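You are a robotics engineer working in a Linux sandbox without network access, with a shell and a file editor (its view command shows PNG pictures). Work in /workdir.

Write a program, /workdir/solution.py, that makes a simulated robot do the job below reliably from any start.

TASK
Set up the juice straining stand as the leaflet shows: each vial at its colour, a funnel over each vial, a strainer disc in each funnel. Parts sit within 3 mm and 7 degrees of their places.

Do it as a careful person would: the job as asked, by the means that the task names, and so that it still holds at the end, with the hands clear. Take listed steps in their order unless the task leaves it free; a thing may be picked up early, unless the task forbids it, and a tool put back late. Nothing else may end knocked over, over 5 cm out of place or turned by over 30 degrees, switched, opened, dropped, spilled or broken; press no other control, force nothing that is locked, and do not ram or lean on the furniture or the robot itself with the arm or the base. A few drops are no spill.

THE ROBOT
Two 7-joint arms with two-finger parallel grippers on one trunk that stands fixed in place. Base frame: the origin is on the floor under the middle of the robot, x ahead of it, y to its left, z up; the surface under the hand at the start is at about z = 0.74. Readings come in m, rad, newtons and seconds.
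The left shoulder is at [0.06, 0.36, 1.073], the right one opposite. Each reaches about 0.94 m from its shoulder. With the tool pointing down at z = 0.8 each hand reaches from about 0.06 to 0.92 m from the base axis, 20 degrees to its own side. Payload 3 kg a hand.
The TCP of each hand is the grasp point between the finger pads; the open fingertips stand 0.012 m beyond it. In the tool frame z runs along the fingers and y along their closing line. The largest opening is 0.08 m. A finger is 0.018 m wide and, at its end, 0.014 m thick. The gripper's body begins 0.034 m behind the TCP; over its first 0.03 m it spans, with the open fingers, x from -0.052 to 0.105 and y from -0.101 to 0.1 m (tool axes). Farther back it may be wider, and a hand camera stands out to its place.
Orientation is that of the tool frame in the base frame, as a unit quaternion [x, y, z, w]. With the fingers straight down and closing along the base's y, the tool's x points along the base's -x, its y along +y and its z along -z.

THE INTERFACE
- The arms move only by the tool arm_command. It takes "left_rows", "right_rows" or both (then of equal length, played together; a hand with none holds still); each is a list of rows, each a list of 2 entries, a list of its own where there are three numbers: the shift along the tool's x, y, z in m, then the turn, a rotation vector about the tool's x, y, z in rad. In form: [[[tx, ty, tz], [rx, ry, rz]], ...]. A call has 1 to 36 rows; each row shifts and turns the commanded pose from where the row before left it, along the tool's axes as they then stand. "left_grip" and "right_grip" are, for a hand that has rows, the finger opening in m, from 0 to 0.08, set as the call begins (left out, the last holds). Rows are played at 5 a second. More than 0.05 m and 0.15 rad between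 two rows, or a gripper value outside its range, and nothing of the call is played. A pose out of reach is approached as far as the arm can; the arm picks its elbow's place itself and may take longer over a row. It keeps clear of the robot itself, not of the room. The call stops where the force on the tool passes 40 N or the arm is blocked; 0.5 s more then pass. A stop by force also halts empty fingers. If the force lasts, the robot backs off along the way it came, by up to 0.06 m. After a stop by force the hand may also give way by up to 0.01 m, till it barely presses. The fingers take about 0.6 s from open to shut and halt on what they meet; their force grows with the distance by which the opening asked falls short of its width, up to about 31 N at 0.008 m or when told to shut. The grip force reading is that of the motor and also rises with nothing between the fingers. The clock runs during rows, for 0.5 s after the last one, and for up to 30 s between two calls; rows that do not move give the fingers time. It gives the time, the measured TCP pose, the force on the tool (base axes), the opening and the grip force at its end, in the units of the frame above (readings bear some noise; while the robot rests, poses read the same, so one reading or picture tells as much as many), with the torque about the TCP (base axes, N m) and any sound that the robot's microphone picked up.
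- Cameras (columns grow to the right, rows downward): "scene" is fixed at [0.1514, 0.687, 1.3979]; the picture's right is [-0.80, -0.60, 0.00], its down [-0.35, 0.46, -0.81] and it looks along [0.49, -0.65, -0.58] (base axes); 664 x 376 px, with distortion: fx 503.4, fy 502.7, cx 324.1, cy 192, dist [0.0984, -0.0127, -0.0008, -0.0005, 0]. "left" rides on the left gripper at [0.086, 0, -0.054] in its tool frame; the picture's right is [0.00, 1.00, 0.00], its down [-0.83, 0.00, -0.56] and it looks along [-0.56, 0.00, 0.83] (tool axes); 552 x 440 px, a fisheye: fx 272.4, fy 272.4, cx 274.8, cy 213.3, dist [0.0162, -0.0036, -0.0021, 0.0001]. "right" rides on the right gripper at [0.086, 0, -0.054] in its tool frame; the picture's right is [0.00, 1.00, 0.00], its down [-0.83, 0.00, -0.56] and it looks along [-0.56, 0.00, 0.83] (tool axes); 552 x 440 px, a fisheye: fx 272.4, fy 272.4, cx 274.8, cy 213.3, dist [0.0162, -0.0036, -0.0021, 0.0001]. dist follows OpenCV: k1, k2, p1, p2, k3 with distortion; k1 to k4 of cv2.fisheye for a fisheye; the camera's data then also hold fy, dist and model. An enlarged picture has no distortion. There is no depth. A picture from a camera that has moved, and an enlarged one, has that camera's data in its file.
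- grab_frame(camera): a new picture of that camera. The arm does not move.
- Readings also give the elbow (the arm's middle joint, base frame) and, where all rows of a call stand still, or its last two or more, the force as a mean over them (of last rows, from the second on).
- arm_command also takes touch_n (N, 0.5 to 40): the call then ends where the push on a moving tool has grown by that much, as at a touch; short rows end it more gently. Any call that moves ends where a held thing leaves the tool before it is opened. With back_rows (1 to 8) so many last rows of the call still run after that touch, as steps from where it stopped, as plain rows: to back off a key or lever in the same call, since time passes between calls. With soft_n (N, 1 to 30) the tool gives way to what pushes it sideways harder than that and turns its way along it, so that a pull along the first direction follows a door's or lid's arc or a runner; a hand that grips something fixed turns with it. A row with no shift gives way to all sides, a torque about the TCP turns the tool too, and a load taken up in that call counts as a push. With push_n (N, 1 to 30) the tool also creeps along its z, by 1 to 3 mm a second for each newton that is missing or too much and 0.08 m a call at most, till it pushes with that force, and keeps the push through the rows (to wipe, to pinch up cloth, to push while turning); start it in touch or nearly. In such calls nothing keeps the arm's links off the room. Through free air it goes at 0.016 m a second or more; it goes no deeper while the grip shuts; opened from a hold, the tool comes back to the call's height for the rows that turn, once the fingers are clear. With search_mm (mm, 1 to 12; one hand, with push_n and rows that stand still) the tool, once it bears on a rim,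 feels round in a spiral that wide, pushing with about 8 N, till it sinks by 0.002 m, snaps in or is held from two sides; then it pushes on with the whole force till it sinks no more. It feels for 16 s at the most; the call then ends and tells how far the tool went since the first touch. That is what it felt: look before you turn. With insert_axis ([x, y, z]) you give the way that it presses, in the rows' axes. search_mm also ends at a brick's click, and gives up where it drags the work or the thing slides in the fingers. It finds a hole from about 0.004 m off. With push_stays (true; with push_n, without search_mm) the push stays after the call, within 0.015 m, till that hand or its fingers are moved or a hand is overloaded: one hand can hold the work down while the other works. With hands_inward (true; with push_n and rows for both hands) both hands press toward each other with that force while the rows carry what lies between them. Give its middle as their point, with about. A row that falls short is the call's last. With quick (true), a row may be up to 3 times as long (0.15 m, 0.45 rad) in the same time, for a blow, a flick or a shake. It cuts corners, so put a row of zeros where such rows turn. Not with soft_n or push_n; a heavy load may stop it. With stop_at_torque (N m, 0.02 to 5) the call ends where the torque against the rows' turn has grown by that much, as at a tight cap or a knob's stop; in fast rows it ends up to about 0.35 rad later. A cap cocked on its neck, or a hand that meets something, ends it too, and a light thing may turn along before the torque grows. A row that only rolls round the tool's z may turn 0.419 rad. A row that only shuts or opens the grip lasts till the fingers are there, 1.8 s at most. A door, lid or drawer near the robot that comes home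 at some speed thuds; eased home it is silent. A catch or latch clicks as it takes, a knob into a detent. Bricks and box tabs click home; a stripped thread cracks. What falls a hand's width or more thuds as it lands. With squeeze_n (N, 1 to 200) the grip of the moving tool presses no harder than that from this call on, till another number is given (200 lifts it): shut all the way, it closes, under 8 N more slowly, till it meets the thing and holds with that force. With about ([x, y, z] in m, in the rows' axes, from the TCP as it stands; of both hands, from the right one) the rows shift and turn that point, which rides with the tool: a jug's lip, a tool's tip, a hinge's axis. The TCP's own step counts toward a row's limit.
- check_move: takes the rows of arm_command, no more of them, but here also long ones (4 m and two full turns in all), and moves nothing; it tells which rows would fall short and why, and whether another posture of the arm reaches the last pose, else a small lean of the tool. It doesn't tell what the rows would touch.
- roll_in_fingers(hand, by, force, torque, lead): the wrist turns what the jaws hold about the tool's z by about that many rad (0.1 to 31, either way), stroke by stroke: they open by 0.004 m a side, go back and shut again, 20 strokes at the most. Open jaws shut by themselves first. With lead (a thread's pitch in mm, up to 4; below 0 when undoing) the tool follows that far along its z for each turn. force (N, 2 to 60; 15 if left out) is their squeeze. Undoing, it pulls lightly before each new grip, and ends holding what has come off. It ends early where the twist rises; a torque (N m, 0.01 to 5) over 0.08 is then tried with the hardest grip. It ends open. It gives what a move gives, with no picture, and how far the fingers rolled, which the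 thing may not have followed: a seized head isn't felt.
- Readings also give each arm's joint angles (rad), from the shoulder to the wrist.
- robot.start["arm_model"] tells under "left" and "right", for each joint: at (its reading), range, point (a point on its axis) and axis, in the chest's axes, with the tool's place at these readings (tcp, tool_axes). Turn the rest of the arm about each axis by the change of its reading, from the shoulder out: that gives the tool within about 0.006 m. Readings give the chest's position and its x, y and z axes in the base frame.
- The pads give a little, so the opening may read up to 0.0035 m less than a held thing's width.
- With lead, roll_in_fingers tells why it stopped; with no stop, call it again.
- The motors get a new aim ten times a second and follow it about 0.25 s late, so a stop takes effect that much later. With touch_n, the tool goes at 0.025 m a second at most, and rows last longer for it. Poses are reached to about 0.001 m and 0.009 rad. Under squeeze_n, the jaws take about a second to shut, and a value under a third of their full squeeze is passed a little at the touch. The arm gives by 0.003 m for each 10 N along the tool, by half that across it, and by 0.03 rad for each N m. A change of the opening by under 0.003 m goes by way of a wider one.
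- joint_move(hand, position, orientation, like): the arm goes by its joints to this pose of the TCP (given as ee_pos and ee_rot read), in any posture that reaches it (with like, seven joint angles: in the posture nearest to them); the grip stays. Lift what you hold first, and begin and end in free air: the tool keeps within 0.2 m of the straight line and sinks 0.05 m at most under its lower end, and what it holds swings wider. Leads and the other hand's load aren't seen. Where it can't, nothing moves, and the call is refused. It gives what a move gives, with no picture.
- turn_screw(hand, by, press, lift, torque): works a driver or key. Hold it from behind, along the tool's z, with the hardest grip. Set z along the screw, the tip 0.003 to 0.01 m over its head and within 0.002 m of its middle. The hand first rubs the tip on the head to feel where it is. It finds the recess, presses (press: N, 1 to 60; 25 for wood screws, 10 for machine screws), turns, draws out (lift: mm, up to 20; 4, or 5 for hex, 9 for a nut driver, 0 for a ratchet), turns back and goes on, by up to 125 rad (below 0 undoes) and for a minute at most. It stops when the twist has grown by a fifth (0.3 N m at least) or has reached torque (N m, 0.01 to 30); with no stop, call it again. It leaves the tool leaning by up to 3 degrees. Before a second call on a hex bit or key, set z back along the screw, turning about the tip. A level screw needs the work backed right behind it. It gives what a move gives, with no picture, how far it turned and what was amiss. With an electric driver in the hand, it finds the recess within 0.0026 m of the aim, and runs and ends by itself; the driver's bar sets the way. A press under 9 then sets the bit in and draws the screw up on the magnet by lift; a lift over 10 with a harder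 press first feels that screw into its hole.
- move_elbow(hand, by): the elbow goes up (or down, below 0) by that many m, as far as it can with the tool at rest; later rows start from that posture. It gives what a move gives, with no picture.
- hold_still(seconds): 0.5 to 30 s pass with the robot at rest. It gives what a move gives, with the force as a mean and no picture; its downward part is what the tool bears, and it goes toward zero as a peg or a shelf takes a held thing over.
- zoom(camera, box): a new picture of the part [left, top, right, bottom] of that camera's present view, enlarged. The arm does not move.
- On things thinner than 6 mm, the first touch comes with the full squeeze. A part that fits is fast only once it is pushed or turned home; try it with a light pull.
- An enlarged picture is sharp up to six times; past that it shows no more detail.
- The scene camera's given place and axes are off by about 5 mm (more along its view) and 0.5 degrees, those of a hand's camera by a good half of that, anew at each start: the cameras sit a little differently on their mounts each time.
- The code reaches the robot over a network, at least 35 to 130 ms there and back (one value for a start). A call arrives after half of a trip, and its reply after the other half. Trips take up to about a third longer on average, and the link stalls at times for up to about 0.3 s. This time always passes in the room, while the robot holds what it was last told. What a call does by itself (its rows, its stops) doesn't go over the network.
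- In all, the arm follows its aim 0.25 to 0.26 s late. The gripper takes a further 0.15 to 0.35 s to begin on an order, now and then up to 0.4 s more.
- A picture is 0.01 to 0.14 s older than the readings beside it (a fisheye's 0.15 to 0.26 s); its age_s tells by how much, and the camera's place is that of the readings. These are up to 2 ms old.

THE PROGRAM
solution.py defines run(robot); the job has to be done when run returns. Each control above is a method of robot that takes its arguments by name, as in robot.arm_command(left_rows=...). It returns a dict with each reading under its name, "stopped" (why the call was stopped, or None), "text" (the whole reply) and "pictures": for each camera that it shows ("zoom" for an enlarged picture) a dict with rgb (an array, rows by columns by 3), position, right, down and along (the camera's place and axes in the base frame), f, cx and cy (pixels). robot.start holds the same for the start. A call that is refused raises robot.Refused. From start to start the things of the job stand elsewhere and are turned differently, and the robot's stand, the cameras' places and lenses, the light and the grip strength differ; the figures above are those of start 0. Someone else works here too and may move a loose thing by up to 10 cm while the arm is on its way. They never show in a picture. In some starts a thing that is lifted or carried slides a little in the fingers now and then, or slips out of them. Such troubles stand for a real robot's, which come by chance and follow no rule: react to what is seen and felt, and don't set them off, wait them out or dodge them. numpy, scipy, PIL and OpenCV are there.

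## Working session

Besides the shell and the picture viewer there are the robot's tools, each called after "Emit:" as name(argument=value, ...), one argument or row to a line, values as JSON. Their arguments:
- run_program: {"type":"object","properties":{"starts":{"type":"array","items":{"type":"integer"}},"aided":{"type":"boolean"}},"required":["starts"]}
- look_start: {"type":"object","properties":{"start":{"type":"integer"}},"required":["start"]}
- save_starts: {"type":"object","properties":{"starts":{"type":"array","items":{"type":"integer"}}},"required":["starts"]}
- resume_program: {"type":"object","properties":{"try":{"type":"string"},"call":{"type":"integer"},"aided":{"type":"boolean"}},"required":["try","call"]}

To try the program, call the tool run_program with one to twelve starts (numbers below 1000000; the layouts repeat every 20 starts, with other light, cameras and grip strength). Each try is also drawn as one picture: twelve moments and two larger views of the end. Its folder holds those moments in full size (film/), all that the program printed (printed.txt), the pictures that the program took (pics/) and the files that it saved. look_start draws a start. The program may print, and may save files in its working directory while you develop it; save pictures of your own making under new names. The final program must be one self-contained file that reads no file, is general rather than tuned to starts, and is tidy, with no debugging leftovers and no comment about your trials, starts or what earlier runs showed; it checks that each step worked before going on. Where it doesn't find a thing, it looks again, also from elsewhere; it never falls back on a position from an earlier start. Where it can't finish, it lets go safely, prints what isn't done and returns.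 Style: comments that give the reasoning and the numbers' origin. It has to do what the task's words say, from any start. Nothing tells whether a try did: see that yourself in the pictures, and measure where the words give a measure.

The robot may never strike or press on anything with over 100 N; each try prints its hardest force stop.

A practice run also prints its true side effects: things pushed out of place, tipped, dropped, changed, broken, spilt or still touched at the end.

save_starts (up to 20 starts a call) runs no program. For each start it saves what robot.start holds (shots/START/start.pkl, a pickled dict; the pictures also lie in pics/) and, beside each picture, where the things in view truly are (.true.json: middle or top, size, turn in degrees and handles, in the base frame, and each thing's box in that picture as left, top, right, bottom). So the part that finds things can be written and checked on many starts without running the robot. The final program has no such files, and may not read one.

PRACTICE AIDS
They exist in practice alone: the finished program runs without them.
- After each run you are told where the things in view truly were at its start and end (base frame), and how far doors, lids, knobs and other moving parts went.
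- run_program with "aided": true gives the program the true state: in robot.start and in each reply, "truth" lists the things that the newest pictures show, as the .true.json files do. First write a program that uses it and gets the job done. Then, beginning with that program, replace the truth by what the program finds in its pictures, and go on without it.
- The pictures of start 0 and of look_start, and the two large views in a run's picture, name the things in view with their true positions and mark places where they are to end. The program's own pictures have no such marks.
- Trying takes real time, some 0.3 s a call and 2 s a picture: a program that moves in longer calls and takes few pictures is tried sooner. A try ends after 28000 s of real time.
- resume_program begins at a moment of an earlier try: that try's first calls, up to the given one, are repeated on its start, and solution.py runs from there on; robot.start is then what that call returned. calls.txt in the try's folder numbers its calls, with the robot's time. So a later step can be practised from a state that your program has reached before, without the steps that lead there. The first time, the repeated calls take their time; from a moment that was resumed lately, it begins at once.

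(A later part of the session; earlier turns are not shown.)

Emit:
run_program(
  starts=[120,121,123,125,127,129,130,131,133,136,137,138],
)

```text
start 120: the program ran to its end; ended at 1344 s after 540 calls; force stops 0; side effects: none; picture: runs/018_start120/film.png
truly, at the start (base frame, m): pillar middle [0.595, 0.239, 0.786], turned -103.0 degrees; pillar middle [0.653, 0.388, 0.786], turned -118.0 degrees; bridge bar middle [0.842, 0.195, 0.746], turned -89.0 degrees; red vial middle [0.72, 0.383, 0.771], turned -176.0 degrees; filter funnel middle [0.713, -0.161, 0.761], turned 13.0 degrees; strainer disc middle [0.603, -0.134, 0.762], turned -91.0 degrees; yellow vial middle [0.696, 0.309, 0.771], turned -106.0 degrees; filter funnel middle [0.71, -0.27, 0.778], turned -90.0 degrees; strainer disc middle [0.539, -0.137, 0.762], turned -89.0 degrees; green vial middle [0.757, 0.45, 0.771], turned -66.0 degrees; filter funnel middle [0.74, -0.38, 0.768], turned 29.0 degrees; strainer disc middle [0.657, -0.439, 0.762], turned -2.0 degrees; blue vial middle [0.647, 0.261, 0.771], turned -93.0 degrees; filter funnel middle [0.77, -0.242, 0.778], turned -90.0 degrees; strainer disc middle [0.618, -0.205, 0.762], turned -41.0 degrees; purple vial middle [0.925, 0.346, 0.771], turned 89.0 degrees
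truly, at the end (base frame, m): pillar middle [0.709, 0.208, 0.794], turned -103.0 degrees; pillar middle [0.709, -0.108, 0.794], turned -102.0 degrees; bridge bar middle [0.709, 0.049, 0.83], turned -90.0 degrees; red vial middle [0.708, 0.161, 0.779], turned -176.0 degrees; filter funnel middle [0.708, 0.049, 0.836], turned 0.0 degrees; strainer disc middle [0.708, 0.106, 0.862], turned -89.0 degrees; yellow vial middle [0.709, 0.106, 0.779], turned -106.0 degrees; filter funnel middle [0.708, 0.161, 0.836], turned -106.0 degrees; strainer disc middle [0.707, 0.161, 0.862], turned -88.0 degrees; green vial middle [0.708, 0.05, 0.779], turned -65.0 degrees; filter funnel middle [0.709, -0.007, 0.836], turned 31.0 degrees; strainer disc middle [0.709, -0.063, 0.862], turned -3.0 degrees; blue vial middle [0.708, -0.006, 0.779], turned -93.0 degrees; filter funnel middle [0.708, 0.105, 0.836], turned -91.0 degrees; strainer disc middle [0.708, -0.007, 0.862], turned -41.0 degrees; purple vial middle [0.708, -0.061, 0.779], turned 29.0 degrees
92 identify funnel [ 0.714 -0.161  0.762] lean 49 hd 93 -> funnel [ 0.714 -0.161  0.762] lean 47 hd 93 0.80 [12, 13, 14] 24s
147 aside funnel [ 0.714 -0.161  0.762] lean 47 hd 93 -> funnel [ 0.71  -0.326  0.778] lean 0 hd -15 True
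231 Taking stock: a vial is not where it was.
440 Taking stock: a bar is not where it was.
463 aside bar [0.873 0.287 0.752] lean 0 hd 101 -> bar [0.873 0.287 0.752] lean 0 hd 101 False
529 push bar [0.872 0.287 0.752] lean 0 hd 104 True
529 aside bar [0.866 0.288 0.752] lean 0 hd -103 -> bar [0.866 0.288 0.752] lean 0 hd -103 False
596 push bar [0.866 0.288 0.752] lean 0 hd -103 True
596 aside bar [0.858 0.291 0.752] lean 0 hd -77 -> bar [0.858 0.291 0.752] lean 0 hd -77 False
660 push bar [0.857 0.291 0.752] lean 0 hd 110 True
1344 The stand is set up.
1344 end real 2695

start 121: the program ran to its end; ended at 812 s after 427 calls; force stops 0; side effects: none; picture: runs/018_start121/film.png
truly, at the start (base frame, m): pillar middle [0.359, 0.229, 0.786], turned -104.0 degrees; pillar middle [0.264, 0.326, 0.786], turned -76.0 degrees; bridge bar middle [0.268, -0.012, 0.746], turned -95.0 degrees; red vial middle [0.412, 0.353, 0.771], turned 89.0 degrees; filter funnel middle [0.41, -0.264, 0.778], turned -90.0 degrees; strainer disc middle [0.351, -0.231, 0.762], turned -120.0 degrees; yellow vial middle [0.47, 0.25, 0.771], turned -77.0 degrees; filter funnel middle [0.41, -0.32, 0.778], turned -90.0 degrees; strainer disc middle [0.305, -0.309, 0.762], turned -77.0 degrees; green vial middle [0.465, 0.41, 0.771], turned 145.0 degrees; filter funnel middle [0.392, -0.427, 0.768], turned 117.0 degrees; strainer disc middle [0.327, -0.394, 0.762], turned -97.0 degrees; blue vial middle [0.424, 0.282, 0.771], turned 93.0 degrees; filter funnel middle [0.597, -0.335, 0.768], turned 9.0 degrees; strainer disc middle [0.245, -0.308, 0.762], turned -75.0 degrees; purple vial middle [0.553, 0.269, 0.771], turned 105.0 degrees
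truly, at the end (base frame, m): pillar middle [0.409, 0.158, 0.794], turned -105.0 degrees; pillar middle [0.409, -0.158, 0.794], turned -15.0 degrees; bridge bar middle [0.409, -0.001, 0.83], turned -90.0 degrees; red vial middle [0.41, 0.113, 0.779], turned 91.0 degrees; filter funnel middle [0.408, 0.056, 0.836], turned -90.0 degrees; strainer disc middle [0.407, 0.11, 0.862], turned -120.0 degrees; yellow vial middle [0.408, 0.056, 0.779], turned -77.0 degrees; filter funnel middle [0.409, -0.002, 0.836], turned -90.0 degrees; strainer disc middle [0.408, 0.056, 0.862], turned -76.0 degrees; green vial middle [0.409, 0.0, 0.779], turned 146.0 degrees; filter funnel middle [0.409, -0.113, 0.836], turned 116.0 degrees; strainer disc middle [0.409, -0.001, 0.862], turned -97.0 degrees; blue vial middle [0.409, -0.056, 0.779], turned 93.0 degrees; filter funnel middle [0.408, -0.056, 0.836], turned 10.0 degrees; strainer disc middle [0.407, -0.057, 0.862], turned -75.0 degrees; purple vial middle [0.408, -0.112, 0.779], turned 105.0 degrees
812 The stand is set up.
812 end real 1946

start 123: the program ran to its end; ended at 1386 s after 570 calls; force stops 0; side effects: none; picture: runs/018_start123/film.png
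truly, at the start (base frame, m): pillar middle [0.507, 0.237, 0.786], turned -59.0 degrees; pillar middle [0.529, 0.342, 0.786], turned -63.0 degrees; bridge bar middle [0.485, 0.002, 0.746], turned 77.0 degrees; red vial middle [0.5, 0.292, 0.771], turned -33.0 degrees; filter funnel middle [0.61, -0.264, 0.778], turned -90.0 degrees; strainer disc middle [0.501, -0.208, 0.762], turned 94.0 degrees; yellow vial middle [0.65, 0.233, 0.771], turned 18.0 degrees; filter funnel middle [0.61, -0.32, 0.778], turned -90.0 degrees; strainer disc middle [0.529, -0.27, 0.762], turned -112.0 degrees; green vial middle [0.593, 0.371, 0.771], turned 56.0 degrees; filter funnel middle [0.652, -0.471, 0.761], turned -160.0 degrees; strainer disc middle [0.471, -0.49, 0.762], turned 158.0 degrees; blue vial middle [0.651, 0.311, 0.771], turned 133.0 degrees; filter funnel middle [0.67, -0.292, 0.778], turned -90.0 degrees; strainer disc middle [0.522, -0.329, 0.762], turned -74.0 degrees; purple vial middle [0.78, 0.297, 0.771], turned -112.0 degrees
truly, at the end (base frame, m): pillar middle [0.609, -0.159, 0.794], turned -42.0 degrees; pillar middle [0.609, 0.157, 0.794], turned -50.0 degrees; bridge bar middle [0.609, -0.001, 0.83], turned 90.0 degrees; red vial middle [0.609, 0.112, 0.779], turned 119.0 degrees; filter funnel middle [0.608, -0.001, 0.836], turned -90.0 degrees; strainer disc middle [0.607, 0.11, 0.862], turned 95.0 degrees; yellow vial middle [0.609, 0.055, 0.779], turned 18.0 degrees; filter funnel middle [0.61, 0.055, 0.836], turned -87.0 degrees; strainer disc middle [0.611, 0.055, 0.862], turned -108.0 degrees; green vial middle [0.609, 0.001, 0.779], turned 47.0 degrees; filter funnel middle [0.608, 0.11, 0.836], turned -149.0 degrees; strainer disc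 middle [0.607, -0.112, 0.862], turned 161.0 degrees; blue vial middle [0.608, -0.056, 0.779], turned 133.0 degrees; filter funnel middle [0.608, -0.057, 0.836], turned -90.0 degrees; strainer disc middle [0.608, 0.0, 0.862], turned -75.0 degrees; purple vial middle [0.608, -0.112, 0.779], turned -113.0 degrees
86 identify funnel [ 0.652 -0.472  0.762] lean 90 hd -70 -> funnel [ 0.652 -0.472  0.762] lean 91 hd -69 0.69 [12, 13, 14] 14s
230 Taking stock: the left hand did not arrive: stopped in row 8 (left hand): the held thing left the tool; the commanded pose is now the measured one.
290 identify vial [0.65  0.367 0.753] lean 90 hd -5 -> vial [0.65  0.367 0.753] lean 89 hd -6 0.78 [31, 32, 33] 3s
367 Taking stock: the left hand did not arrive: stopped in row 10 (left hand): the held thing left the tool; the commanded pose is now the measured one.
429 identify vial [0.47  0.291 0.754] lean 91 hd 166 -> vial [0.47  0.29  0.753] lean 90 hd 167 0.79 [44, 45, 46] 7s
547 Taking stock: the left hand did not arrive: stopped in row 14 (left hand): the held thing left the tool; the commanded pose is now the measured one.
785 aside funnel [ 0.652 -0.472  0.761] lean 91 hd -69 -> funnel [ 0.678 -0.481  0.758] lean 57 hd 0 True
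1386 The stand is set up.
1386 end real 2676

start 125: the program ran to its end; ended at 786 s after 443 calls; force stops 0; side effects: none; picture: runs/018_start125/film.png
truly, at the start (base frame, m): pillar middle [0.46, 0.305, 0.786], turned -96.0 degrees; pillar middle [0.39, 0.342, 0.786], turned -96.0 degrees; bridge bar middle [0.422, 0.084, 0.746], turned 77.0 degrees; red vial middle [0.67, 0.411, 0.771], turned 157.0 degrees; filter funnel middle [0.56, -0.214, 0.778], turned -90.0 degrees; strainer disc middle [0.456, -0.134, 0.762], turned -56.0 degrees; yellow vial middle [0.639, 0.25, 0.771], turned 61.0 degrees; filter funnel middle [0.56, -0.27, 0.778], turned -90.0 degrees; strainer disc middle [0.481, -0.228, 0.762], turned 138.0 degrees; green vial middle [0.499, 0.359, 0.771], turned 73.0 degrees; filter funnel middle [0.613, -0.384, 0.768], turned 42.0 degrees; strainer disc middle [0.501, -0.301, 0.762], turned -67.0 degrees; blue vial middle [0.575, 0.279, 0.771], turned -59.0 degrees; filter funnel middle [0.709, -0.16, 0.768], turned -78.0 degrees; strainer disc middle [0.399, -0.202, 0.762], turned 136.0 degrees; purple vial middle [0.706, 0.244, 0.771], turned 35.0 degrees
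truly, at the end (base frame, m): pillar middle [0.559, -0.108, 0.794], turned -96.0 degrees; pillar middle [0.559, 0.208, 0.794], turned -99.0 degrees; bridge bar middle [0.559, 0.049, 0.83], turned 90.0 degrees; red vial middle [0.558, 0.161, 0.779], turned 155.0 degrees; filter funnel middle [0.559, 0.048, 0.836], turned -90.0 degrees; strainer disc middle [0.558, 0.048, 0.862], turned -49.0 degrees; yellow vial middle [0.558, 0.105, 0.779], turned 62.0 degrees; filter funnel middle [0.559, 0.161, 0.836], turned -90.0 degrees; strainer disc middle [0.559, 0.161, 0.862], turned 138.0 degrees; green vial middle [0.558, 0.049, 0.779], turned 72.0 degrees; filter funnel middle [0.559, -0.063, 0.836], turned 41.0 degrees; strainer disc middle [0.558, -0.063, 0.862], turned -65.0 degrees; blue vial middle [0.558, -0.006, 0.779], turned -60.0 degrees; filter funnel middle [0.56, 0.104, 0.836], turned -78.0 degrees; strainer disc middle [0.561, 0.103, 0.862], turned 137.0 degrees; purple vial middle [0.559, -0.063, 0.779], turned 50.0 degrees
576 Taking stock: a disc is not where it was.
786 The stand is set up.
786 end real 1857

start 127: the program did not end by itself; ended at 758 s after 329 calls; force stops 0; side effects: strain funnel is still touched; picture: runs/018_start127/film.png
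truly, at the start (base frame, m): pillar middle [0.537, 0.396, 0.786], turned -110.0 degrees; pillar middle [0.47, 0.351, 0.786], turned -70.0 degrees; bridge bar middle [0.501, 0.107, 0.746], turned -88.0 degrees; red vial middle [0.721, 0.506, 0.771], turned 168.0 degrees; filter funnel middle [0.61, -0.164, 0.778], turned -90.0 degrees; strainer disc middle [0.521, -0.142, 0.762], turned -93.0 degrees; yellow vial middle [0.672, 0.328, 0.771], turned -82.0 degrees; filter funnel middle [0.61, -0.22, 0.778], turned -90.0 degrees; strainer disc middle [0.537, -0.252, 0.762], turned -109.0 degrees; green vial middle [0.505, 0.447, 0.771], turned 81.0 degrees; filter funnel middle [0.61, -0.276, 0.778], turned -90.0 degrees; strainer disc middle [0.498, -0.393, 0.762], turned -144.0 degrees; blue vial middle [0.586, 0.372, 0.771], turned 128.0 degrees; filter funnel middle [0.67, -0.192, 0.778], turned -90.0 degrees; strainer disc middle [0.451, -0.226, 0.762], turned 125.0 degrees; purple vial middle [0.668, 0.468, 0.771], turned -46.0 degrees
truly, at the end (base frame, m): pillar middle [0.609, 0.258, 0.794], turned -109.0 degrees; pillar middle [0.608, -0.058, 0.794], turned -145.0 degrees; bridge bar middle [0.609, 0.101, 0.83], turned -90.0 degrees; red vial middle [0.609, 0.211, 0.779], turned 168.0 degrees; filter funnel middle [0.608, 0.212, 0.886], turned -104.0 degrees; strainer disc middle [0.521, -0.142, 0.762], turned -93.0 degrees; yellow vial middle [0.608, 0.156, 0.779], turned -78.0 degrees; filter funnel middle [0.61, -0.22, 0.778], turned -90.0 degrees; strainer disc middle [0.537, -0.252, 0.762], turned -109.0 degrees; green vial middle [0.609, 0.099, 0.779], turned 82.0 degrees; filter funnel middle [0.61, -0.276, 0.778], turned -90.0 degrees;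 strainer disc middle [0.498, -0.393, 0.762], turned -144.0 degrees; blue vial middle [0.609, 0.043, 0.779], turned 129.0 degrees; filter funnel middle [0.67, -0.192, 0.778], turned -90.0 degrees; strainer disc middle [0.451, -0.226, 0.762], turned 125.0 degrees; purple vial middle [0.608, -0.012, 0.779], turned -46.0 degrees
97 aside bar [0.502 0.107 0.752] lean 0 hd 116 -> bar [0.455 0.021 0.752] lean 0 hd 79 True
163 Taking stock: the left hand did not arrive: stopped in row 7 (left hand): the held thing left the tool; the commanded pose is now the measured one.
351 Taking stock: the left hand did not arrive: stopped in row 9 (left hand): the held thing left the tool; the commanded pose is now the measured one.
416 identify pillar [ 0.433 -0.059  0.755] lean 90 hd -90 -> pillar [ 0.433 -0.059  0.755] lean 90 hd -90 0.00 [45, 46, 47] 9s
442 identify pillar [ 0.433 -0.032  0.755] lean 90 hd -90 -> pillar [ 0.433 -0.032  0.755] lean 90 hd -90 0.00 [48, 49, 50] 14s
486 identify pillar [ 0.568 -0.151  0.789] lean 149 hd 1 -> pillar [ 0.601 -0.132  0.752] lean 87 hd 179 0.23 [51, 52, 53] 19s
577 identify pillar [0.485 0.316 0.753] lean 91 hd -55 -> pillar [0.486 0.317 0.751] lean 90 hd -56 0.54 [58, 59, 60] 4s

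start 129: the program ran to its end; ended at 951 s after 466 calls; force stops 0; side effects: none; picture: runs/018_start129/film.png
truly, at the start (base frame, m): pillar middle [0.484, 0.305, 0.786], turned -102.0 degrees; pillar middle [0.526, 0.409, 0.786], turned -121.0 degrees; bridge bar middle [0.473, 0.071, 0.746], turned -84.0 degrees; red vial middle [0.626, 0.286, 0.771], turned -97.0 degrees; filter funnel middle [0.61, -0.214, 0.778], turned -90.0 degrees; strainer disc middle [0.518, -0.181, 0.762], turned -89.0 degrees; yellow vial middle [0.728, 0.183, 0.771], turned 115.0 degrees; filter funnel middle [0.61, -0.27, 0.778], turned -90.0 degrees; strainer disc middle [0.549, -0.257, 0.762], turned -99.0 degrees; green vial middle [0.456, 0.415, 0.771], turned -40.0 degrees; filter funnel middle [0.621, -0.42, 0.768], turned -105.0 degrees; strainer disc middle [0.51, -0.404, 0.762], turned 146.0 degrees; blue vial middle [0.561, 0.293, 0.771], turned 14.0 degrees; filter funnel middle [0.67, -0.242, 0.778], turned -90.0 degrees; strainer disc middle [0.464, -0.189, 0.762], turned 81.0 degrees; purple vial middle [0.691, 0.449, 0.771], turned -174.0 degrees
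truly, at the end (base frame, m): pillar middle [0.609, -0.108, 0.794], turned -103.0 degrees; pillar middle [0.609, 0.207, 0.794], turned -121.0 degrees; bridge bar middle [0.608, 0.049, 0.83], turned -90.0 degrees; red vial middle [0.608, 0.161, 0.779], turned -97.0 degrees; filter funnel middle [0.608, 0.105, 0.836], turned -91.0 degrees; strainer disc middle [0.608, 0.161, 0.862], turned -89.0 degrees; yellow vial middle [0.608, 0.105, 0.779], turned 115.0 degrees; filter funnel middle [0.608, -0.064, 0.836], turned -105.0 degrees; strainer disc middle [0.607, 0.048, 0.862], turned -100.0 degrees; green vial middle [0.609, 0.049, 0.779], turned -41.0 degrees; filter funnel middle [0.608, 0.049, 0.836], turned -114.0 degrees; strainer disc middle [0.607, -0.064, 0.862], turned 147.0 degrees; blue vial middle [0.609, -0.007, 0.779], turned 14.0 degrees; filter funnel middle [0.608, -0.006, 0.836], turned -103.0 degrees; strainer disc middle [0.607, 0.105, 0.862], turned 80.0 degrees; purple vial middle [0.608, -0.063, 0.779], turned -176.0 degrees
84 identify funnel [ 0.712 -0.356  0.758] lean 61 hd -58 -> funnel [ 0.712 -0.357  0.759] lean 58 hd -60 0.76 [12, 13, 14] 19s
756 Taking stock: the right hand did not arrive: stopped in row 7 (right hand): the held thing left the tool; the commanded pose is now the measured one.
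804 identify disc [ 0.46  -0.206  0.752] lean 106 hd 88 -> disc [ 0.46  -0.206  0.752] lean 106 hd 89 0.62 [91, 92, 93] 4s
952 The stand is set up.
952 end real 2190

start 130: the program ran to its end; ended at 941 s after 473 calls; force stops 0; side effects: none; picture: runs/018_start130/film.png
truly, at the start (base frame, m): pillar middle [0.612, 0.395, 0.786], turned -116.0 degrees; pillar middle [0.656, 0.35, 0.786], turned -76.0 degrees; bridge bar middle [0.54, 0.113, 0.746], turned -90.0 degrees; red vial middle [0.521, 0.468, 0.771], turned -151.0 degrees; filter funnel middle [0.66, -0.164, 0.778], turned -90.0 degrees; strainer disc middle [0.579, -0.142, 0.762], turned 160.0 degrees; yellow vial middle [0.736, 0.315, 0.771], turned 105.0 degrees; filter funnel middle [0.66, -0.22, 0.778], turned -90.0 degrees; strainer disc middle [0.555, -0.236, 0.762], turned -60.0 degrees; green vial middle [0.576, 0.455, 0.771], turned 43.0 degrees; filter funnel middle [0.66, -0.276, 0.778], turned -90.0 degrees; strainer disc middle [0.663, -0.402, 0.762], turned -140.0 degrees; blue vial middle [0.586, 0.322, 0.771], turned -157.0 degrees; filter funnel middle [0.851, -0.094, 0.768], turned 133.0 degrees; strainer disc middle [0.492, -0.236, 0.762], turned 22.0 degrees; purple vial middle [0.66, 0.466, 0.771], turned -135.0 degrees
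truly, at the end (base frame, m): pillar middle [0.659, -0.059, 0.794], turned -116.0 degrees; pillar middle [0.659, 0.257, 0.794], turned -75.0 degrees; bridge bar middle [0.659, 0.099, 0.83], turned -90.0 degrees; red vial middle [0.658, 0.213, 0.779], turned -151.0 degrees; filter funnel middle [0.66, 0.211, 0.836], turned -90.0 degrees; strainer disc middle [0.659, 0.211, 0.862], turned 161.0 degrees; yellow vial middle [0.658, 0.157, 0.779], turned 105.0 degrees; filter funnel middle [0.66, 0.099, 0.836], turned -89.0 degrees; strainer disc middle [0.66, 0.1, 0.862], turned -61.0 degrees; green vial middle [0.658, 0.1, 0.779], turned 43.0 degrees; filter funnel middle [0.66, 0.155, 0.836], turned -92.0 degrees; strainer disc middle [0.658, -0.014, 0.862], turned -140.0 degrees; blue vial middle [0.658, 0.045, 0.779], turned -157.0 degrees; filter funnel middle [0.658, -0.014, 0.836], turned 164.0 degrees; strainer disc middle [0.661, 0.042, 0.862], turned 19.0 degrees; purple vial middle [0.659, -0.013, 0.779], turned -134.0 degrees
103 aside bar [0.54  0.112 0.752] lean 0 hd -167 -> bar [0.506 0.245 0.752] lean 0 hd 80 True
696 Taking stock: a disc is not where it was.
941 The stand is set up.
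941 end real 2121

start 131: the program ran to its end; ended at 1053 s after 485 calls; force stops 0; side effects: none; picture: runs/018_start131/film.png
truly, at the start (base frame, m): pillar middle [0.649, 0.261, 0.786], turned -93.0 degrees; pillar middle [0.485, 0.315, 0.786], turned -92.0 degrees; bridge bar middle [0.511, 0.079, 0.746], turned -91.0 degrees; red vial middle [0.611, 0.326, 0.771], turned 11.0 degrees; filter funnel middle [0.66, -0.214, 0.778], turned -90.0 degrees; strainer disc middle [0.566, -0.192, 0.762], turned 150.0 degrees; yellow vial middle [0.759, 0.252, 0.771], turned -25.0 degrees; filter funnel middle [0.66, -0.27, 0.778], turned -90.0 degrees; strainer disc middle [0.6, -0.275, 0.762], turned 31.0 degrees; green vial middle [0.563, 0.402, 0.771], turned -21.0 degrees; filter funnel middle [0.629, -0.402, 0.768], turned 54.0 degrees; strainer disc middle [0.552, -0.4, 0.762], turned 178.0 degrees; blue vial middle [0.689, 0.36, 0.771], turned 72.0 degrees; filter funnel middle [0.821, -0.273, 0.768], turned 20.0 degrees; strainer disc middle [0.533, -0.129, 0.762], turned 174.0 degrees; purple vial middle [0.648, 0.416, 0.771], turned 120.0 degrees
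truly, at the end (base frame, m): pillar middle [0.659, 0.207, 0.794], turned -94.0 degrees; pillar middle [0.659, -0.109, 0.794], turned -93.0 degrees; bridge bar middle [0.659, 0.049, 0.83], turned -90.0 degrees; red vial middle [0.658, 0.161, 0.779], turned 12.0 degrees; filter funnel middle [0.66, 0.105, 0.836], turned -90.0 degrees; strainer disc middle [0.657, 0.049, 0.862], turned 149.0 degrees; yellow vial middle [0.658, 0.105, 0.779], turned -25.0 degrees; filter funnel middle [0.658, 0.049, 0.836], turned -82.0 degrees; strainer disc middle [0.659, -0.007, 0.862], turned 31.0 degrees; green vial middle [0.658, 0.05, 0.779], turned -21.0 degrees; filter funnel middle [0.659, -0.008, 0.836], turned 54.0 degrees; strainer disc middle [0.659, 0.104, 0.862], turned 178.0 degrees; blue vial middle [0.659, -0.007, 0.779], turned 86.0 degrees; filter funnel middle [0.659, -0.063, 0.836], turned 36.0 degrees; strainer disc middle [0.659, 0.161, 0.862], turned 170.0 degrees; purple vial middle [0.66, -0.063, 0.779], turned 135.0 degrees
85 identify funnel [ 0.718 -0.412  0.761] lean 88 hd -92 -> funnel [ 0.717 -0.412  0.762] lean 90 hd -91 0.68 [12, 13, 14] 6s
487 Taking stock: the funnel did not stay in its place.
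550 identify funnel [ 0.814 -0.424  0.758] lean 59 hd -56 -> funnel [ 0.814 -0.424  0.758] lean 58 hd -56 0.67 [59, 60, 61] 14s
1053 The stand is set up.
1053 end real 2326

start 133: the program ran to its end; ended at 1298 s after 531 calls; force stops 0; side effects: none; picture: runs/018_start133/film.png
truly, at the start (base frame, m): pillar middle [0.572, 0.217, 0.786], turned -73.0 degrees; pillar middle [0.498, 0.354, 0.786], turned -98.0 degrees; bridge bar middle [0.77, 0.162, 0.746], turned -92.0 degrees; red vial middle [0.624, 0.385, 0.771], turned -157.0 degrees; filter funnel middle [0.656, -0.162, 0.761], turned 6.0 degrees; strainer disc middle [0.549, -0.085, 0.762], turned 96.0 degrees; yellow vial middle [0.689, 0.28, 0.771], turned -117.0 degrees; filter funnel middle [0.66, -0.27, 0.778], turned -90.0 degrees; strainer disc middle [0.518, -0.145, 0.762], turned -98.0 degrees; green vial middle [0.678, 0.567, 0.771], turned 33.0 degrees; filter funnel middle [0.706, -0.407, 0.768], turned 92.0 degrees; strainer disc middle [0.604, -0.363, 0.762], turned 37.0 degrees; blue vial middle [0.514, 0.283, 0.771], turned 143.0 degrees; filter funnel middle [0.773, -0.205, 0.757], turned -88.0 degrees; strainer disc middle [0.542, -0.234, 0.762], turned -86.0 degrees; purple vial middle [0.678, 0.344, 0.771], turned -178.0 degrees
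truly, at the end (base frame, m): pillar middle [0.659, 0.208, 0.794], turned -73.0 degrees; pillar middle [0.659, -0.108, 0.794], turned -96.0 degrees; bridge bar middle [0.659, 0.05, 0.83], turned -90.0 degrees; red vial middle [0.658, 0.161, 0.779], turned -156.0 degrees; filter funnel middle [0.658, 0.106, 0.836], turned 40.0 degrees; strainer disc middle [0.658, 0.161, 0.862], turned 96.0 degrees; yellow vial middle [0.658, 0.105, 0.779], turned -116.0 degrees; filter funnel middle [0.658, 0.05, 0.836], turned -91.0 degrees; strainer disc middle [0.658, 0.105, 0.862], turned -98.0 degrees; green vial middle [0.659, 0.049, 0.779], turned 31.0 degrees; filter funnel middle [0.658, -0.006, 0.836], turned 91.0 degrees; strainer disc middle [0.658, 0.05, 0.862], turned 37.0 degrees; blue vial middle [0.659, -0.007, 0.779], turned 144.0 degrees; filter funnel middle [0.658, 0.162, 0.836], turned -105.0 degrees; strainer disc middle [0.659, -0.007, 0.862], turned -87.0 degrees; purple vial middle [0.659, -0.063, 0.779], turned -177.0 degrees
93 identify funnel [ 0.656 -0.162  0.762] lean 49 hd 86 -> funnel [ 0.656 -0.161  0.761] lean 48 hd 85 0.78 [12, 13, 14] 23s
119 identify funnel [ 0.774 -0.204  0.758] lean 59 hd 2 -> funnel [ 0.773 -0.204  0.757] lean 60 hd 2 0.71 [15, 16, 17] 12s
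119 aside bar [0.77  0.162 0.752] lean 0 hd 77 -> bar [0.77  0.162 0.752] lean 0 hd 77 False
401 aside bar [0.77  0.161 0.752] lean 0 hd 75 -> bar [0.77  0.161 0.752] lean 0 hd 75 False
478 push bar [0.77  0.161 0.752] lean 0 hd 75 True
577 Taking stock: the funnel did not stay in its place.
672 aside funnel [ 0.655 -0.162  0.762] lean 50 hd 82 -> funnel [0.521 0.023 0.758] lean 58 hd 146 True
805 Taking stock: a funnel is not where it was.
884 identify funnel [ 0.91  -0.292  0.759] lean 59 hd -174 -> funnel [ 0.91  -0.292  0.759] lean 59 hd -174 0.73 [86, 87, 88] 3s
1298 The stand is set up.
1298 end real 2540

start 136: the program ran to its end; ended at 1013 s after 484 calls; force stops 0; side effects: none; picture: runs/018_start136/film.png
truly, at the start (base frame, m): pillar middle [0.518, 0.311, 0.786], turned -126.0 degrees; pillar middle [0.485, 0.368, 0.786], turned -91.0 degrees; bridge bar middle [0.458, 0.057, 0.746], turned -90.0 degrees; red vial middle [0.663, 0.362, 0.771], turned 168.0 degrees; filter funnel middle [0.61, -0.164, 0.778], turned -90.0 degrees; strainer disc middle [0.556, -0.114, 0.762], turned -86.0 degrees; yellow vial middle [0.709, 0.252, 0.771], turned 52.0 degrees; filter funnel middle [0.61, -0.22, 0.778], turned -90.0 degrees; strainer disc middle [0.505, -0.226, 0.762], turned -55.0 degrees; green vial middle [0.663, 0.48, 0.771], turned -101.0 degrees; filter funnel middle [0.65, -0.375, 0.761], turned 179.0 degrees; strainer disc middle [0.561, -0.322, 0.762], turned 134.0 degrees; blue vial middle [0.585, 0.397, 0.771], turned -164.0 degrees; filter funnel middle [0.759, -0.163, 0.768], turned -76.0 degrees; strainer disc middle [0.471, -0.169, 0.762], turned -95.0 degrees; purple vial middle [0.798, 0.392, 0.771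], turned 114.0 degrees
truly, at the end (base frame, m): pillar middle [0.608, -0.058, 0.794], turned -126.0 degrees; pillar middle [0.609, 0.258, 0.794], turned -92.0 degrees; bridge bar middle [0.609, 0.099, 0.83], turned -90.0 degrees; red vial middle [0.608, 0.212, 0.779], turned 168.0 degrees; filter funnel middle [0.608, 0.156, 0.836], turned -89.0 degrees; strainer disc middle [0.609, 0.043, 0.862], turned -87.0 degrees; yellow vial middle [0.609, 0.156, 0.779], turned 51.0 degrees; filter funnel middle [0.608, 0.043, 0.836], turned -90.0 degrees; strainer disc middle [0.609, 0.099, 0.862], turned -50.0 degrees; green vial middle [0.608, 0.1, 0.779], turned -102.0 degrees; filter funnel middle [0.609, 0.212, 0.836], turned 4.0 degrees; strainer disc middle [0.609, -0.013, 0.862], turned 134.0 degrees; blue vial middle [0.608, 0.043, 0.779], turned -164.0 degrees; filter funnel middle [0.609, 0.099, 0.836], turned -76.0 degrees; strainer disc middle [0.608, 0.211, 0.862], turned -94.0 degrees; purple vial middle [0.608, -0.012, 0.779], turned 99.0 degrees
85 identify funnel [ 0.651 -0.376  0.761] lean 88 hd -92 -> funnel [ 0.65  -0.375  0.762] lean 90 hd -92 0.66 [12, 13, 14] 17s
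470 aside funnel [ 0.65  -0.375  0.761] lean 90 hd -92 -> funnel [ 0.679 -0.386  0.758] lean 60 hd -3 True
794 Taking stock: a disc is not where it was.
1013 The stand is set up.
1013 end real 2250

start 137: the program ran to its end; ended at 1164 s after 530 calls; force stops 0; side effects: none; picture: runs/018_start137/film.png
truly, at the start (base frame, m): pillar middle [0.441, 0.277, 0.786], turned -116.0 degrees; pillar middle [0.489, 0.233, 0.786], turned -89.0 degrees; bridge bar middle [0.458, 0.031, 0.746], turned -92.0 degrees; red vial middle [0.526, 0.348, 0.771], turned -86.0 degrees; filter funnel middle [0.56, -0.214, 0.778], turned -90.0 degrees; strainer disc middle [0.426, -0.217, 0.762], turned -106.0 degrees; yellow vial middle [0.677, 0.211, 0.771], turned 59.0 degrees; filter funnel middle [0.56, -0.27, 0.778], turned -90.0 degrees; strainer disc middle [0.496, -0.254, 0.762], turned -117.0 degrees; green vial middle [0.452, 0.366, 0.771], turned 153.0 degrees; filter funnel middle [0.56, -0.326, 0.778], turned -90.0 degrees; strainer disc middle [0.474, -0.341, 0.762], turned -101.0 degrees; blue vial middle [0.585, 0.342, 0.771], turned -74.0 degrees; filter funnel middle [0.673, -0.14, 0.768], turned -123.0 degrees; strainer disc middle [0.37, -0.07, 0.762], turned 48.0 degrees; purple vial middle [0.669, 0.276, 0.771], turned 104.0 degrees
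truly, at the end (base frame, m): pillar middle [0.559, 0.208, 0.794], turned -117.0 degrees; pillar middle [0.559, -0.108, 0.794], turned -91.0 degrees; bridge bar middle [0.559, 0.051, 0.83], turned -90.0 degrees; red vial middle [0.558, 0.161, 0.779], turned -88.0 degrees; filter funnel middle [0.557, -0.006, 0.836], turned -105.0 degrees; strainer disc middle [0.558, 0.049, 0.862], turned -105.0 degrees; yellow vial middle [0.558, 0.105, 0.779], turned 59.0 degrees; filter funnel middle [0.558, 0.05, 0.836], turned -88.0 degrees; strainer disc middle [0.557, -0.007, 0.862], turned -116.0 degrees; green vial middle [0.56, 0.051, 0.779], turned 152.0 degrees; filter funnel middle [0.558, 0.162, 0.836], turned -88.0 degrees; strainer disc middle [0.558, -0.062, 0.862], turned -101.0 degrees; blue vial middle [0.558, -0.007, 0.779], turned -72.0 degrees; filter funnel middle [0.558, 0.106, 0.836], turned -124.0 degrees; strainer disc middle [0.556, 0.162, 0.862], turned 47.0 degrees; purple vial middle [0.558, -0.063, 0.779], turned 107.0 degrees
94 identify vial [0.452 0.367 0.771] lean 1 hd -32 -> vial [0.453 0.367 0.772] lean 0 hd -43 0.67 [12, 13, 14] 8s
112 identify vial [0.527 0.348 0.77 ] lean 1 hd 105 -> vial [0.527 0.348 0.772] lean 0 hd -2 0.61 [15, 16, 17] 12s
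233 identify vial [0.67  0.276 0.77 ] lean 1 hd -68 -> vial [0.669 0.276 0.772] lean 1 hd -87 0.62 [22, 23, 24] 7s
272 aside bar [0.459 0.031 0.752] lean 0 hd 105 -> bar [0.434 0.078 0.752] lean 0 hd 64 True
314 Taking stock: a vial is not where it was.
545 Taking stock: the left hand did not arrive: stopped in row 8 (left hand): the held thing left the tool; the commanded pose is now the measured one.
1164 The stand is set up.
1164 end real 2376

start 138: the program ran to its end; ended at 913 s after 466 calls; force stops 0; side effects: none; picture: runs/018_start138/film.png
truly, at the start (base frame, m): pillar middle [0.454, 0.313, 0.786], turned -103.0 degrees; pillar middle [0.492, 0.367, 0.786], turned -78.0 degrees; bridge bar middle [0.517, 0.061, 0.746], turned -92.0 degrees; red vial middle [0.453, 0.252, 0.771], turned 22.0 degrees; filter funnel middle [0.61, -0.214, 0.778], turned -90.0 degrees; strainer disc middle [0.496, -0.192, 0.762], turned -114.0 degrees; yellow vial middle [0.749, 0.238, 0.771], turned 94.0 degrees; filter funnel middle [0.61, -0.27, 0.778], turned -90.0 degrees; strainer disc middle [0.505, -0.261, 0.762], turned -76.0 degrees; green vial middle [0.501, 0.476, 0.771], turned 1.0 degrees; filter funnel middle [0.564, -0.401, 0.768], turned 144.0 degrees; strainer disc middle [0.53, -0.321, 0.762], turned -92.0 degrees; blue vial middle [0.539, 0.349, 0.771], turned 56.0 degrees; filter funnel middle [0.67, -0.242, 0.778], turned -90.0 degrees; strainer disc middle [0.428, -0.024, 0.762], turned 133.0 degrees; purple vial middle [0.683, 0.425, 0.771], turned 15.0 degrees
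truly, at the end (base frame, m): pillar middle [0.608, -0.109, 0.794], turned -103.0 degrees; pillar middle [0.609, 0.207, 0.794], turned -78.0 degrees; bridge bar middle [0.609, 0.048, 0.83], turned -90.0 degrees; red vial middle [0.609, 0.163, 0.779], turned 21.0 degrees; filter funnel middle [0.609, 0.105, 0.836], turned -92.0 degrees; strainer disc middle [0.607, 0.049, 0.862], turned -114.0 degrees; yellow vial middle [0.61, 0.106, 0.779], turned 94.0 degrees; filter funnel middle [0.608, -0.063, 0.836], turned -92.0 degrees; strainer disc middle [0.608, -0.008, 0.862], turned -75.0 degrees; green vial middle [0.608, 0.05, 0.779], turned -3.0 degrees; filter funnel middle [0.609, 0.161, 0.836], turned 144.0 degrees; strainer disc middle [0.608, -0.062, 0.862], turned -92.0 degrees; blue vial middle [0.609, -0.006, 0.779], turned 40.0 degrees; filter funnel middle [0.609, -0.007, 0.836], turned -89.0 degrees; strainer disc middle [0.608, 0.161, 0.862], turned 134.0 degrees; purple vial middle [0.609, -0.062, 0.779], turned 15.0 degrees
97 identify vial [0.501 0.479 0.769] lean 1 hd 117 -> vial [0.502 0.476 0.771] lean 1 hd -93 0.71 [12, 13, 14] 18s
97 aside bar [0.518 0.061 0.752] lean 0 hd -106 -> bar [0.518 0.061 0.752] lean 0 hd -106 False
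346 aside bar [0.517 0.061 0.752] lean 0 hd -139 -> bar [0.517 0.061 0.752] lean 0 hd -139 False
410 push bar [0.517 0.061 0.752] lean 0 hd -139 True
913 The stand is set up.
913 end real 2042
```

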